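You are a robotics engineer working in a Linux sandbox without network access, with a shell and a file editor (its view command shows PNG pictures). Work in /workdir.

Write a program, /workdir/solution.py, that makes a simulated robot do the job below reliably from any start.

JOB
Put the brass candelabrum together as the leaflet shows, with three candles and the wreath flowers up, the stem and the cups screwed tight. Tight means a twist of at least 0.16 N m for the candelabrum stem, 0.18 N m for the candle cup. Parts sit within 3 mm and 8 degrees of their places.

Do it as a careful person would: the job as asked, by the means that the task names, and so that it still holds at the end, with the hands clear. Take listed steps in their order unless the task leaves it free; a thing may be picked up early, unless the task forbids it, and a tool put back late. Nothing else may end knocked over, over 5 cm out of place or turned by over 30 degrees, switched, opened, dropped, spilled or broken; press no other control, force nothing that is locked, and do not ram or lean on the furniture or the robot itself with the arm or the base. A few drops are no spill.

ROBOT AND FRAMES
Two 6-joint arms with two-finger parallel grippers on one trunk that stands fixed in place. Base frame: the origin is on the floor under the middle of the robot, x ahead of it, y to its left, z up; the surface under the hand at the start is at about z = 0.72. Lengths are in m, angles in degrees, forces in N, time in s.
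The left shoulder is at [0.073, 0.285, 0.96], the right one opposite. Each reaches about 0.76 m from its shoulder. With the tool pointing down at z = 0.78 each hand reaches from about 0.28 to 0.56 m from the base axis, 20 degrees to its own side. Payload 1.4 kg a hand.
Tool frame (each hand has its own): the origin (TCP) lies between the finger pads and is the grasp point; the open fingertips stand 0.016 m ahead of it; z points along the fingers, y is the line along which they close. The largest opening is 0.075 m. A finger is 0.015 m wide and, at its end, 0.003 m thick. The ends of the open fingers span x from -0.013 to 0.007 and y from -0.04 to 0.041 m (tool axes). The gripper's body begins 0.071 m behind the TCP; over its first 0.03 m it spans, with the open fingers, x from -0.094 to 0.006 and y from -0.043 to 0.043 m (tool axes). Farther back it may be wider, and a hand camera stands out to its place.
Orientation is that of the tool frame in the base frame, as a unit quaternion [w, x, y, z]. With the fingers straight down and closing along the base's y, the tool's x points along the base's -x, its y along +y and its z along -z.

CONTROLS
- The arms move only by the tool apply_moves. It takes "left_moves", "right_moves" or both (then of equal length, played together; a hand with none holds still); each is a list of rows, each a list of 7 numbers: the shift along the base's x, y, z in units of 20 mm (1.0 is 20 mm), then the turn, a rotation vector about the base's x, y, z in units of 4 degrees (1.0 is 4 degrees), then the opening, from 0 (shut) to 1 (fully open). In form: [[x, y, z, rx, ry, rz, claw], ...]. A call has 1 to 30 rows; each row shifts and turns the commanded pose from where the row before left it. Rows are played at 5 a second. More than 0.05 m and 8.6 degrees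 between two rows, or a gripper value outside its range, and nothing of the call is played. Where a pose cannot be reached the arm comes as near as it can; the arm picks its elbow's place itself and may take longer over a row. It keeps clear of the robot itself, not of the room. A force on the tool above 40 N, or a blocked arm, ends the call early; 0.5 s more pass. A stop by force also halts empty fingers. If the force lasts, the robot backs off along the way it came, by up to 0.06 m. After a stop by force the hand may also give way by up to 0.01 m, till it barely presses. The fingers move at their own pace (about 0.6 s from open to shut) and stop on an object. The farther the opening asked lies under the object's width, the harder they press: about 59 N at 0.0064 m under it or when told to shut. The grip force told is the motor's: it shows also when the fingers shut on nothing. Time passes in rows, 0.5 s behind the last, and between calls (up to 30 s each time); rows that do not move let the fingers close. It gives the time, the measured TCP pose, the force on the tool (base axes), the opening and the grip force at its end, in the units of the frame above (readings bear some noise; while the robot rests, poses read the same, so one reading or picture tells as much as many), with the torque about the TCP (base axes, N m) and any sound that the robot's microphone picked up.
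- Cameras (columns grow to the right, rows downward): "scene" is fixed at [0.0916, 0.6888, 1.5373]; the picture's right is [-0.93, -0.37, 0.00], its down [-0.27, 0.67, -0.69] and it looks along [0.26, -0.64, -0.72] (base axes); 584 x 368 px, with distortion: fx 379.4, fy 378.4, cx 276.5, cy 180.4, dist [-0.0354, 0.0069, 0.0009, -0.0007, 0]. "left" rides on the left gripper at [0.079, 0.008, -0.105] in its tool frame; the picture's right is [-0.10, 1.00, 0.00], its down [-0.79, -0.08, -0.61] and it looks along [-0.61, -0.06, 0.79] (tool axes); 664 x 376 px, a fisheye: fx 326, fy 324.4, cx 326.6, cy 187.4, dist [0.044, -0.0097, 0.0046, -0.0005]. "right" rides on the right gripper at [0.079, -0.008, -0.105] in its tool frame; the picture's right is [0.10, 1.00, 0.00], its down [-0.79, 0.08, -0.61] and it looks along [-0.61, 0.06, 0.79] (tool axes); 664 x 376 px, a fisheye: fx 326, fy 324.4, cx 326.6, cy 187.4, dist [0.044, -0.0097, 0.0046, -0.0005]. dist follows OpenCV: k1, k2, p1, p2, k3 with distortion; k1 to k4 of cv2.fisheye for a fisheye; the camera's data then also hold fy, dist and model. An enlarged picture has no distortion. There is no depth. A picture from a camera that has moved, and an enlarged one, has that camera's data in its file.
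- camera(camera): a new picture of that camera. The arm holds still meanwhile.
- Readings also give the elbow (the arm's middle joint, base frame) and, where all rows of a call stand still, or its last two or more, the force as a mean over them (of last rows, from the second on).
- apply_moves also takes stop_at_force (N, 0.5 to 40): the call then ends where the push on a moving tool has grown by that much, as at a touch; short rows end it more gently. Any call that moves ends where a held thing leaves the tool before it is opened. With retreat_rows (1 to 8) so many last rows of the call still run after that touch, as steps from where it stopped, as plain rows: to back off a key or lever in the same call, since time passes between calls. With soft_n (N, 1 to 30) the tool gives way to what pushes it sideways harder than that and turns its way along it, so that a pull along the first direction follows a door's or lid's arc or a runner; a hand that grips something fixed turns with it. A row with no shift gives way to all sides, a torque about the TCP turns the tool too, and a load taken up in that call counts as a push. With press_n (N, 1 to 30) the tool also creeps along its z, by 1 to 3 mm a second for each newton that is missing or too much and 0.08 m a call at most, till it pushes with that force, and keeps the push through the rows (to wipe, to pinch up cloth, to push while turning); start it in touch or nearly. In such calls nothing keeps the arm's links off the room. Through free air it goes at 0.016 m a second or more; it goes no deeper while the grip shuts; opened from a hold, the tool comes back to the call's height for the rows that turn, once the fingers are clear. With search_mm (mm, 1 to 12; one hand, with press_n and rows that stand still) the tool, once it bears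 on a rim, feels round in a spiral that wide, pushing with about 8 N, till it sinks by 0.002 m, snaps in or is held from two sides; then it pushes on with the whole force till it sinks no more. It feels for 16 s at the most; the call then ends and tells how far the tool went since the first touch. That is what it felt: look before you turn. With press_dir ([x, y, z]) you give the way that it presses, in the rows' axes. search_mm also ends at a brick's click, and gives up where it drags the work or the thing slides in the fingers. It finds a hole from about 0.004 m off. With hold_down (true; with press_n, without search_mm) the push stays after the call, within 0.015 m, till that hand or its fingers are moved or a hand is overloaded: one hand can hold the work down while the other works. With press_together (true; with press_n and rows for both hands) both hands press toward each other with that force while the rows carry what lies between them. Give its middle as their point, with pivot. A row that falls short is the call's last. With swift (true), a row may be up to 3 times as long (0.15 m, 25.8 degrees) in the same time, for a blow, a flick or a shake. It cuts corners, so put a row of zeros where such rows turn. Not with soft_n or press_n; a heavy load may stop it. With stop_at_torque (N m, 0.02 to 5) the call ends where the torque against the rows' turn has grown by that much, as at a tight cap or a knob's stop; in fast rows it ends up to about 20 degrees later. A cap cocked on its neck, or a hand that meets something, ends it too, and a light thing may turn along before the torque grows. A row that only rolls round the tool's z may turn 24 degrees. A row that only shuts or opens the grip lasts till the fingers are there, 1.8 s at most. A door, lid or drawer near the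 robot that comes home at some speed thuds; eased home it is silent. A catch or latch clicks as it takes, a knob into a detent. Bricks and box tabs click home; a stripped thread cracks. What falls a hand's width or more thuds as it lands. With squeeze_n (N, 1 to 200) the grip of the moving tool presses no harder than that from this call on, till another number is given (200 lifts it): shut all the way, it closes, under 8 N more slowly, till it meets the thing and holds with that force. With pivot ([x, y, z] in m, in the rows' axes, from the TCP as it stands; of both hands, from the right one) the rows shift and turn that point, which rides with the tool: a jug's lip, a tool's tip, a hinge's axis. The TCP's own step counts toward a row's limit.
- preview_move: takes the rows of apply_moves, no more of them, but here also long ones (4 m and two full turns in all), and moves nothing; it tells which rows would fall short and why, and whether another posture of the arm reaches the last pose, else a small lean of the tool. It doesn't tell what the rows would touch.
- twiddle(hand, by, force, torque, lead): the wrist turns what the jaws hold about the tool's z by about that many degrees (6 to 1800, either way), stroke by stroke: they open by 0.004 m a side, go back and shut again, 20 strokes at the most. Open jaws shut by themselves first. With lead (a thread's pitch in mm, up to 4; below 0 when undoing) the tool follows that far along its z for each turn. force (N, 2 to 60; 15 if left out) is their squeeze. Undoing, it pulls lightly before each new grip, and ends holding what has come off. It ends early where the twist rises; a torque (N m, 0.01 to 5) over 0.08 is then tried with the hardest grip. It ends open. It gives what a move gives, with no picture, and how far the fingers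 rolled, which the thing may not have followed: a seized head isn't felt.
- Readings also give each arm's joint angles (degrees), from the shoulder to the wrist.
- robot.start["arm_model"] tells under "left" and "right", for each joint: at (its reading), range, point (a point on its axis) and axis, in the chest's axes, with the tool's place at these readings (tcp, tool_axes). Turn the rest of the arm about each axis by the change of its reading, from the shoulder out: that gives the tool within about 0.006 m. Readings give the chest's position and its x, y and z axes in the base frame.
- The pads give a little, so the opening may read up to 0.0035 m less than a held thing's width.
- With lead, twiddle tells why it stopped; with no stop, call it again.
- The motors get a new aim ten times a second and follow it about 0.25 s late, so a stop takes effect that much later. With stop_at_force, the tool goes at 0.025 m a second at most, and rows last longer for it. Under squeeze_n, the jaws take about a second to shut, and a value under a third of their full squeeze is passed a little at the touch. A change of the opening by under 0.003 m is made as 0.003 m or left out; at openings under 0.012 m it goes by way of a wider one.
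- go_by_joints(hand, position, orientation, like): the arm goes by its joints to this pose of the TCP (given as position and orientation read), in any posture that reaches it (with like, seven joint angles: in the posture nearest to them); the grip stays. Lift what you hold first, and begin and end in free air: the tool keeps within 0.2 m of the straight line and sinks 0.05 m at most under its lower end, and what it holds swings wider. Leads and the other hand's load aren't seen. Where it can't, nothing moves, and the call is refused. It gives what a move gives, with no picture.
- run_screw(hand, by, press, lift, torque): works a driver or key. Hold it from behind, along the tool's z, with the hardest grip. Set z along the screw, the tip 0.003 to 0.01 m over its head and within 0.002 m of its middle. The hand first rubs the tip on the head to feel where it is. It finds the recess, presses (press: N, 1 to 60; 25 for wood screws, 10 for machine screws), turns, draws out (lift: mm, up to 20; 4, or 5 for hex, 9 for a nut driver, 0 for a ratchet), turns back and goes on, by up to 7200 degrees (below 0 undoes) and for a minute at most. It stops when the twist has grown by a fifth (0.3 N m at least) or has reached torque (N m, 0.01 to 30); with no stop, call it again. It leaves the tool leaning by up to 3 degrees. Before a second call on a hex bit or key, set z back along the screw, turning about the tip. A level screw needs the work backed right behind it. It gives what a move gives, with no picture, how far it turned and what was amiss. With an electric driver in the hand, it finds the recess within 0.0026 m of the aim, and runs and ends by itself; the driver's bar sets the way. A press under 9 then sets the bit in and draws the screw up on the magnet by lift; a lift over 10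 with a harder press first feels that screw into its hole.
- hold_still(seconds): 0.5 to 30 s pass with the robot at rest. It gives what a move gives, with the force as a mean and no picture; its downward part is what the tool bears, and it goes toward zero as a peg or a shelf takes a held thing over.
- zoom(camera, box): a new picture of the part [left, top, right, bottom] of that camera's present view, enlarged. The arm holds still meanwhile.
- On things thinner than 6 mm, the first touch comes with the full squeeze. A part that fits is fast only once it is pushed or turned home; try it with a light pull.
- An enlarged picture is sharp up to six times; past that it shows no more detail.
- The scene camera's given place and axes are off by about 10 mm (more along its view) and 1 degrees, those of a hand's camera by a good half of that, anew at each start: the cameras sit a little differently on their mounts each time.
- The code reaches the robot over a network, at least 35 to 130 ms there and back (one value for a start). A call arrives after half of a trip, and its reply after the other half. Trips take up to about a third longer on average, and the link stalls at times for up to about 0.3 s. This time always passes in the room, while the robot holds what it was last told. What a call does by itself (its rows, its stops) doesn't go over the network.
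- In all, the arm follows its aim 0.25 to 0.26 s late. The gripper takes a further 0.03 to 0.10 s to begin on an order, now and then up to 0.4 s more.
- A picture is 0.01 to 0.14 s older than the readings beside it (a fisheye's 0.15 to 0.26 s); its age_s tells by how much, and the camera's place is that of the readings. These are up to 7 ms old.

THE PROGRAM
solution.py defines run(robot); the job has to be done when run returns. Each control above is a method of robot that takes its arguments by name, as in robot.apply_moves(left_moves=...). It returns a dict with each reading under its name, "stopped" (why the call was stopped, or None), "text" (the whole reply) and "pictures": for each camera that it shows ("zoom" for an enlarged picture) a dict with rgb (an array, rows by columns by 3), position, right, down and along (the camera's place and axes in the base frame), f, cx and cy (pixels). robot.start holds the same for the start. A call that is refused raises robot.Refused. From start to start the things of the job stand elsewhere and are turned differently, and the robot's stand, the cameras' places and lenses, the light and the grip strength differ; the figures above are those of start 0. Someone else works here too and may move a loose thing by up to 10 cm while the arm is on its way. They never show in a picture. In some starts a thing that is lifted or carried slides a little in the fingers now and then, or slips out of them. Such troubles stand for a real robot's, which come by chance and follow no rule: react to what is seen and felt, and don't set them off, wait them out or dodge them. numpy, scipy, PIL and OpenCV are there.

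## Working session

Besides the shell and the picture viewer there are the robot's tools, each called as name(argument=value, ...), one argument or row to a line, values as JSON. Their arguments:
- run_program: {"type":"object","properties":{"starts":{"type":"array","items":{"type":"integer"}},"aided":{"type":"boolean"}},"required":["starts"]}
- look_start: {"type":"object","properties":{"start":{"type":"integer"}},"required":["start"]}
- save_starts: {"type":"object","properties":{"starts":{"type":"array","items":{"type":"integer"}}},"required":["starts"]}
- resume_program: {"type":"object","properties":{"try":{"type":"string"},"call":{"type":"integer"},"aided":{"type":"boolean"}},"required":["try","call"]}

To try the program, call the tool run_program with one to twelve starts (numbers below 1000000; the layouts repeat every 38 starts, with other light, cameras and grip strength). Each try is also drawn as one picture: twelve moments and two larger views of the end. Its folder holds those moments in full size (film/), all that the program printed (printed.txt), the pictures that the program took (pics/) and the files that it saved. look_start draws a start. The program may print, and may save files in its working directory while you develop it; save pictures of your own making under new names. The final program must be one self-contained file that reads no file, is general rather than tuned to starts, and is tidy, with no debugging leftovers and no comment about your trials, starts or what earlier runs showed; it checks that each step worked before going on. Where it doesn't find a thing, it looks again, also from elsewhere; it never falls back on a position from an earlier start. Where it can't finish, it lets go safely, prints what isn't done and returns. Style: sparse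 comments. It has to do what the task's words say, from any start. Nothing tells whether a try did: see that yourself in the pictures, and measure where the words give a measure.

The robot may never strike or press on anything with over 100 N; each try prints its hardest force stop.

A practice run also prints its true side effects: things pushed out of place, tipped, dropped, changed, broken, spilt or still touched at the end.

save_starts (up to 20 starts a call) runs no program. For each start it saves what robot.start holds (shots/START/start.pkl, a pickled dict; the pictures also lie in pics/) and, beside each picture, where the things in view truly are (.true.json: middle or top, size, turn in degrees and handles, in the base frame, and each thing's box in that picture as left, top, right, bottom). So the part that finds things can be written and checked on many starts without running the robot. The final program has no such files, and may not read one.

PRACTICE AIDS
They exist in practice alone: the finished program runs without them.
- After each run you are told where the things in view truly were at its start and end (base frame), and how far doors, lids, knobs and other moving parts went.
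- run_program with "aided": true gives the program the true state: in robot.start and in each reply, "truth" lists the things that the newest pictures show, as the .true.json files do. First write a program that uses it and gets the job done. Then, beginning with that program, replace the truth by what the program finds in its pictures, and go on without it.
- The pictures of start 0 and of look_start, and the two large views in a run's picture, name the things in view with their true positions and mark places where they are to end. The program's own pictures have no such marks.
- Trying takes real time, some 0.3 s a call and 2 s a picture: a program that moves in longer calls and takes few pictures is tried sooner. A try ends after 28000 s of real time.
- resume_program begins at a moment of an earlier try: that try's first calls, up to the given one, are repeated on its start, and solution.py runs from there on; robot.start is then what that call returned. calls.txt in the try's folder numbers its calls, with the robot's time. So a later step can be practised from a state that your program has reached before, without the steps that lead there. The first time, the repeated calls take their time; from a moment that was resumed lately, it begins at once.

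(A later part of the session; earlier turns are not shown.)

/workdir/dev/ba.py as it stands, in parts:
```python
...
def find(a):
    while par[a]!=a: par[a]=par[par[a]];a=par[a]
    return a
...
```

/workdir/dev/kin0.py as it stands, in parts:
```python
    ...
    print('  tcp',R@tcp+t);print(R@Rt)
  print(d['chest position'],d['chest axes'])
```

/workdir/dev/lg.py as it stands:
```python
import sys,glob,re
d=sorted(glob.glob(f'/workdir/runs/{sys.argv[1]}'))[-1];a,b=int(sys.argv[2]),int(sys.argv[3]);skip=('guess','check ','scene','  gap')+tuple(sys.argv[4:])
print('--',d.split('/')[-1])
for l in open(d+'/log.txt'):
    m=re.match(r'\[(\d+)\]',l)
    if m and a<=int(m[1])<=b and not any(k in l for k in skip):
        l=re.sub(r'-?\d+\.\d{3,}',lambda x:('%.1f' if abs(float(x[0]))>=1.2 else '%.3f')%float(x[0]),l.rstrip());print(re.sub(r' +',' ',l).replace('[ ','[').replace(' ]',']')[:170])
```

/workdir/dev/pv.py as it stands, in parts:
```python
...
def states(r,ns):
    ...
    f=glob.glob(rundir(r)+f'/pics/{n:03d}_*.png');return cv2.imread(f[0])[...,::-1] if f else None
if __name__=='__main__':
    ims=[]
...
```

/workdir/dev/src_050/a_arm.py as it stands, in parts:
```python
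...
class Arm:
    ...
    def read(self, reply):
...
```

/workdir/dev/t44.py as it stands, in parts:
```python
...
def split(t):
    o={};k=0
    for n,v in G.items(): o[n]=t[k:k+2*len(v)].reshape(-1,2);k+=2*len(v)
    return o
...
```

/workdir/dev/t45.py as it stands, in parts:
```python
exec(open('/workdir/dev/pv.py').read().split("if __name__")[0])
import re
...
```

```bash
cd /workdir; python3 dev/lg.py 050_start4 215 275 | cut -c1-140; python3 dev/lg.py 050_start4 375 400 | cut -c1-140|head -12;  python3 dev/lg.py 050_start0 215 292 | cut -c1-140; python3 dev/lg.py 050_start9 160 200 | cut -c1-140
```

```text
-- 050_start4
[217] measure wreath 0.88 0.8 [-1.1 -1.3 -1.5] [3.5 1. -0.2] base [0.8 2.3 1.6] [0.1 0.4 -0.]
[224] measure wreath 0.75 0.85 [-0.4 0.2 0.5] [-0.3 -0.1 0.] base [-1.1 -1.2 1.2] [0.2 0.4 0.]
[224] wreath 5 [1.7 1.5 3.2]
[227] measure wreath 0.75 0.84 [-0.1 0.1 0.1] [-0.1 -0.1 0.] base [-0.2 0.2 1.1] [0.2 0.4 0.]
[227] wreath 6 [0.451 0.546 3.9]
[232] measure wreath 0.75 0.75 [1. 1.9 -0.1] [0.1 0. -0.] base [0.3 0.8 1.5] [0.4 0.5 -0.]
[232] sits wreath [0.194 1.9 -0.62] 0.2
[232] == done ('wreath', 0)
[232] plan cross 0 [np.float64(0.7)] left [0.338 0.002 0.819] [0. 0. 1.]
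[236] refine cross 0.68 [0.187 0.642 -0.049]
[237] pick cross left [-0.262 0.679 0.338] tilt 0.0 [-0. 0. 0.013]
[242] watch right [0.93 0.21 -0.31] 3.6
[245] measure cross 0.55 0.59 [0.5 0.7 -1.1] [-0.5 0.6 -0.] base [1.7 -1.6 3.8] [-0. -0.4 -0.]
[247] peck [-0.2 -0.2] [-1.6 0.4 -3.8] [1. -0.8 1.5]
[250] measure cross 0.56 0.56 [-0.2 0.5 0.2] [0.6 0.3 -0.] base [-0.8 0. 1.9] [0.1 -0.1 -0.]
[250] down [-1. 0.9 -3.9] [0.7 -3.9 12.3] 0.032
[253] peck [0.2 -0.2] [-0.5 1.3 -2.4] [-0.2 -0.3 2.4]
[256] peck [0.2 -0.2] [-2.2 2.9 -2.5] [-1.5 1.5 1.6]
[259] peck [0.2 -0.2] [-0.7 0.7 -2.3] [-0.8 -0.8 0.7]
[262] peck [0.2 -0.2] [1.5 -1.9 -1.9] [4.8 -6.9 -0.3]
[265] peck [0.2 -0.2] [-0.1 0.4 -2.6] [3.4 -6. 5.9]
[268] measure cross 0.59 0.58 [-0.1 0.3 -0.7] [0.3 -0.1 -0.] base [0.2 0.9 4.6] [0.2 -0.2 -0.]
[270] peck [-0.2 -0.2] [-1.2 0.9 -4.1] [1.8 -1.6 2.7]
[273] measure cross 0.58 0.58 [0.1 0.1 0.3] [0.2 0.1 -0.] base [-0.6 -0.9 1.9] [0.1 -0. -0.]
[273] down [-0.9 1.9 -3.8] [3. -4.5 14.4] 0.032
-- 050_start4
[377] measure cross 0.57 0.66 [1.9 -0.1 -0.6] [-0.2 -0.4 0.] base [-1. 0.3 7.2] [0.2 0.4 -0.]
[377] down [-1.5 3.5 -6.5] [0.9 -3.7 14.9] 0.032
[380] peck [0.2 -0.2] [0.5 -0.4 -4.7] [1.4 -2.1 2.]
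[383] measure cross 0.64 0.58 [-1.9 0.1 1.3] [0.2 0.1 -0.] base [1.5 0.4 4.] [0.1 0.2 0.]
[383] down [0.2 -1.9 -4.4] [2.3 -4.5 14.7] 0.032
[386] peck [-0.2 0.2] [-1. 1.8 -3.] [1.1 -2.2 2.2]
[389] measure cross 0.57 0.72 [3.2 -0.2 -2.7] [-0.4 0.2 0.] base [-1.1 -0.3 7.9] [0.1 0.4 0.]
[389] down [0.4 6.3 -6.2] [3. -3.6 13.6] 0.032
[392] peck [-0.2 0.2] [-0.7 1.8 -4.3] [1.3 -0.4 1.8]
[395] measure cross 0.6 0.6 [-2. -0. 2.] [0.1 -0.3 -0.] base [0.2 -0.6 5.] [0.1 0.3 -0.]
[395] down [-0.3 1.2 -5.1] [1. -2.6 14.1] 0.032
-- 050_start0
[216] measure wreath 0.75 0.72 [-1.3 -0.8 0.1] [-0.2 -0.1 0.] base [0. -0.1 -0.8] [-0. 0.3 0.]
[216] sits wreath [-0.817 0.731 0.924] 0.4
[216] == done ('wreath', 0)
[216] plan cross 0 [np.float64(2.41)] left [0.428 -0.051 0.816] [0. 0. 1.]
[220] refine cross 0.78 [0.932 0.106 -0.156]
[221] pick cross left [-0.534 0.000 -2.1] tilt 15.0 [0.003 -0. 0.013]
[226] watch right [0.86 -0.41 -0.31] 2.58
[229] measure cross 0.63 0.56 [-0.5 0.4 0.1] [-0.7 0.3 0.2] base [-5.4 -6.6 0.] [0.1 0.6 0.]
[231] peck [-0.2 -0.2] [1.7 2.1 -2.5] [6.3 -4.2 -1.8]
[234] peck [-0.2 -0.2] [-0.2 2. -3.3] [2.7 -2.2 -0.5]
[237] measure cross 0.64 0.58 [-0.3 -0.1 0.7] [-0.9 -0.2 0.2] base [8.2 3.3 -1.6] [-0.7 -1. 0.1]
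[237] down [-5.7 -2.8 -2.9] [5. -3.2 6.7] 0.032
[240] peck [0.2 -0.2] [-3.2 -0.9 2.1] [0.2 0.2 -0.9]
[243] peck [0.2 -0.2] [-1.8 -1.9 1.1] [3.5 -4.3 -2.2]
[246] peck [0.2 -0.2] [-0.6 -2.4 -2.6] [3.2 -4.9 0.9]
[249] peck [0.2 -0.2] [-0.8 -1.6 -2.9] [-5.5 3.9 -1.4]
[252] measure cross 0.65 0.63 [0.5 0.1 -2.1] [0.8 0.9 -0.2] base [-2.2 4. 0.8] [0.6 0.6 -0.]
[254] peck [-0.2 -0.2] [-1.1 -2.4 -3.5] [-2.8 1.8 2.8]
[257] measure cross 0.6 0.66 [-0.2 -0. 0.6] [-1.2 -0.3 0.3] base [-0.1 -0.6 -0.1] [0.6 0.4 -0.]
[257] down [-0.6 -2.5 -3.2] [5.2 -3.4 6.3] 0.032
[260] peck [0.2 0.2] [-1.5 1.1 -2.6] [1.8 -2.3 1.6]
[263] peck [0.2 -0.2] [2.3 -0.8 0.7] [5.9 -5. -1.5]
[266] peck [0.2 -0.2] [-1. 2.5 -2.8] [0.6 -0.8 1.4]
[269] peck [0.2 -0.2] [-0.5 2.9 -3.2] [2.3 0.2 0.1]
[272] measure cross 0.64 0.71 [-0.1 0. -0.] [-0.2 -0. 0.1] base [-0.1 0.3 -0.1] [0.6 0.5 -0.]
[272] down [-0.8 3. -3.6] [4.6 -4. 6.7] 0.032
[275] peck [0.2 -0.2] [1.4 0.4 -2.1] [2.3 -2.3 -1.6]
[278] measure cross 0.36 0.64 [-1.5 -0.3 2.6] [1.1 -1. -0.2] base [-0.1 -0.8 0.4] [0.4 0.3 -0.]
[280] peck [-0.2 -0.2] [1.4 2.5 -3.8] [-8.6 9.3 -3.4]
[283] measure cross 0.33 0.62 [-0.6 -0.1 1.] [0.4 0.3 -0.1] base [0.7 0.6 3.9] [0.2 0.3 -0.]
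[283] down [1.6 1.4 -9.2] [5.5 -4.6 5.5] 0.032
[288] measure cross 0.07 0.64 [-14.4 7.2 9.1] [2.7 5.1 -0.8] base [-5. 6.5 6.5] [1.9 2.3 0.]
[288] !! setback ('cross', 0) the cross is not to be seen in its place
-- 050_start9
[160] plan stem 0 [np.float64(1.45)] left [0.351 -0.014 0.748] [0. 0. 1.]
[163] refine stem 0.61 [-0.472 0.127 0.234]
[164] pick stem left [0.298 0.793 1.185] tilt 60.0 [-0.031 0. 0.025]
[170] watch right [0.01 0.97 -0.25] 1.43
[173] measure stem 0.62 0.97 [0.5 -0.1 -1.6] [0.4 0.3 0.7] base [-0.6 1.5 -0.1] [0.4 0.5 0.]
[175] peck [-0.2 -0.2] [0. -1.2 -1.1] [-4.2 0.1 1.6]
[178] peck [-0.2 0.2] [-1.1 -0.5 -0.6] [-4.9 1.2 1.9]
[181] peck [0.2 0.6] [0.2 -0.6 -6.1] [-4.7 0.8 -0.6]
[184] measure stem 0.56 0.98 [-0.6 -0.6 0.2] [0.3 2.3 0.6] base [0.6 -0.1 0.9] [0.3 0.6 -0.]
[184] down [-0.2 -3.4 -8.4] [7. -1. -3.6] 0.008
[187] peck [0.2 1.] [-1.4 1.6 -1.8] [-4.8 0.9 1.4]
[190] peck [0.2 0.6] [1.4 -1.2 -2.1] [-1. 0.7 -1.4]
[193] peck [0.2 1.] [-0.2 0.4 -1.9] [-6.3 0.6 1.9]
[196] measure stem 0.57 0.95 [-0.1 0. -0.8] [-0. 2.5 0.1] base [0.2 0. 0.6] [0.4 0.6 0.]
[198] peck [-0.2 -0.2] [0.6 -1.4 -0.9] [-5.7 2.2 1.8]
```

```bash
cd /workdir && python3 dev/lg.py 050_start1 60 125 | cut -c1-160; python3 dev/lg.py 050_start9 60 70 | cut -c1-160; python3 dev/lg.py 050_start11 98 110 | cut -c1-160;python3 dev/lg.py 050_start8 196 206 | cut -c1-160; python3 - <<'E'
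exec(open('/workdir/dev/pv.py').read().split("if __name__")[0])
for r,ns in (('050_start1',range(63,69)),('050_start9',range(63,68)),('050_start11',range(104,109)),('050_start8',range(202,206))):
    S=states(r,ns)
    for n in ns:
        a=max(S[n].arms,key=lambda a:a.reply['time']);t=a.reply['text'];print(r,n,a.hand,a.p,a.gap,a.force,a.reply['stopped'],'|',t[:t.find('time')][:200].replace('\n',' '),t[t.find('chest axes'):][70:270].replace('\n',' '))
E
```

```text
-- 050_start1
[60] calibration 3709 4129 0.154
[60] left [-0.16 0.38 -0.14 -0.04 -0.38 1.27] [1.1 6.1 0.8] [0.02 -0.16 -0.24]
[60] right [-0.1 -0.15 0.54 -0.83 -0.47 0.04] [3.1 4.9 7.5] [0.15 -0.28 -0.09]
[60] left [0.16 -0.61 0.01 0.11 0.01 -0.07] [0. -0. -0.3] [-0.06 0.09 0.01]
[60] right [-0.16 -0.9 0.6 -0.13 0.14 0.01] [-0. 0.5 -0.5] [0.11 0. -0.01]
[60] spot [0.229 0.02 0.72] 22.2 [[0.34 -0.04 0.72]] [0.000]
[63] refine foot 0.91 [1.2 2.3 0.772]
[64] pick foot right [-0.626 -0.517 -1.4] tilt 40.0 [-0.025 0. 0.030]
[66] !! setback ('foot', 0) the fingers missed the foot
-- 050_start9
[60] calibration 2686 2987 0.137
[60] left [-0.08 0.44 0.33 1.96 0.68 -3.19] [0.5 -0.5 9.6] [0.49 0.02 0.34]
[60] right [1.21 0.42 -0.21 1.25 1.68 0.35] [-4.5 0.8 10.3] [0.42 -0.06 0.03]
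[60] left [0.14 -0.41 -0.14 0.16 0.11 0.05] [0.1 -0.2 -1.4] [-0. 0.11 -0.]
[60] right [-0.19 -0.81 0.46 -0.12 -0. -0.11] [-0.1 0.3 -1.8] [0.09 0.16 -0.02]
[60] spot [0.413 -0.035 0.72] 3.4 [[0.352 -0.02 0.72]] [0.009]
[64] refine foot 0.99 [0.441 0.864 0.048]
[65] pick foot right [-0.684 -0.895 -0.590] tilt 0.0 [0. 0. 0.040]
[67] !! setback ('foot', 0) the fingers missed the foot
-- 050_start11
[101] plan stem 0 [np.float64(0.59)] left [0.367 -0.009 0.748] [0. 0. 1.]
[104] refine stem 0.83 [0.194 0.439 -0.089]
[105] pick stem left [-0.939 0.089 1.3] tilt 60.0 [0.031 0. 0.019]
[108] !! setback ('stem', 0) the stem slipped out
-- 050_start8
[196] measure cross 0.66 0.68 [0.5 0.2 0.7] [-0. -0.1 0.] base [0.1 0.8 2.8] [-0.1 0.2 -0.]
[196] sits cross [0.861 0.561 -0.880] 0.2
[196] == done ('cross', 0)
[196] plan pan 1 [np.float64(0.35), np.float64(0.61), np.float64(0.63)] right [0.335 -0.106 0.816] [0. 0. 1.]
[200] refine pan 1.0 [-0.415 1.7 0.288]
[201] pick pan right [-2.4 0.201 -0.004] tilt 0.0 [-0. -0. 0.016]
[205] !! setback ('pan', 1) the pan slipped out
050_start1 63 right [0.2295 0.0198 0.7996] 0.0279 [-3.  -2.6  1.1] None |  
050_start1 64 right [0.2301 0.0214 0.7594] 0.0279 [-4.  -4.2  2.3] None |  
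050_start1 65 right [0.2298 0.0214 0.7598] 0.0252 [-2.9 -3.7  2.4] None |  
050_start1 66 right [0.2298 0.0214 0.7598] 0.0252 [-2.  -2.9  1.4] None |  
050_start1 67 right [0.2297 0.0213 0.7599] 0.039 [0.4 1.  1. ] None |  
050_start1 68 right [0.2305 0.0221 0.801 ] 0.039 [ 2.5  1.4 -2.4] None |  
050_start9 63 right [ 0.4119 -0.0343  0.7984] 0.0283 [-2.3 -1.9  0.1] None |  
050_start9 64 right [ 0.4119 -0.0343  0.7984] 0.0283 [-2.3 -1.9  0.1] None |  
050_start9 65 right [ 0.413  -0.0348  0.759 ] 0.0283 [-0.7 -0.2  0.1] None |  
050_start9 66 right [ 0.4132 -0.0349  0.758 ] 0.0251 [1.8 1.9 1.9] None |  
050_start9 67 right [ 0.4131 -0.0349  0.758 ] 0.0251 [1.3 1.9 1.7] None |  
050_start11 104 left [0.2803 0.2684 0.7746] 0.044 [ 0.6 -1.   1.7] None |  
050_start11 105 left [0.2792 0.2689 0.7367] 0.044 [-1.  -0.4  3.7] None |  
050_start11 106 left [0.2794 0.2684 0.737 ] 0.0284 [-1.9 -0.9  2.9] None |  
050_start11 107 left [0.2794 0.2684 0.737 ] 0.0284 [-2.1 -0.7  2.7] None |  
050_start11 108 left [0.2773 0.2669 0.7816] 0.0 [-0.2  0.4 -0.4] stopped in row 5 (left hand): the held thing left the tool; the commanded pose is now the measured one |  d in row 5 (left hand): the held thing left the tool; the commanded pose is now the measured one
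050_start8 202 right [ 0.4465 -0.4055  0.7356] 0.0527 [ 2.3 -0.9  3.4] None |  
050_start8 203 right [ 0.4465 -0.4055  0.7356] 0.0527 [ 1.7 -1.4  2.5] None |  
050_start8 204 right [ 0.45   -0.4063  0.7784] 0.0264 [-5.8  1.6  0.8] stopped in row 6 (right hand): the held thing left the tool; the commanded pose is now the measured one |  d in row 6 (right hand): the held thing left the tool; the commanded pose is now the measured one
050_start8 205 right [ 0.3331 -0.1071  0.8654] 0.0 [-0.1 -0.6 -1.9] None |  
```

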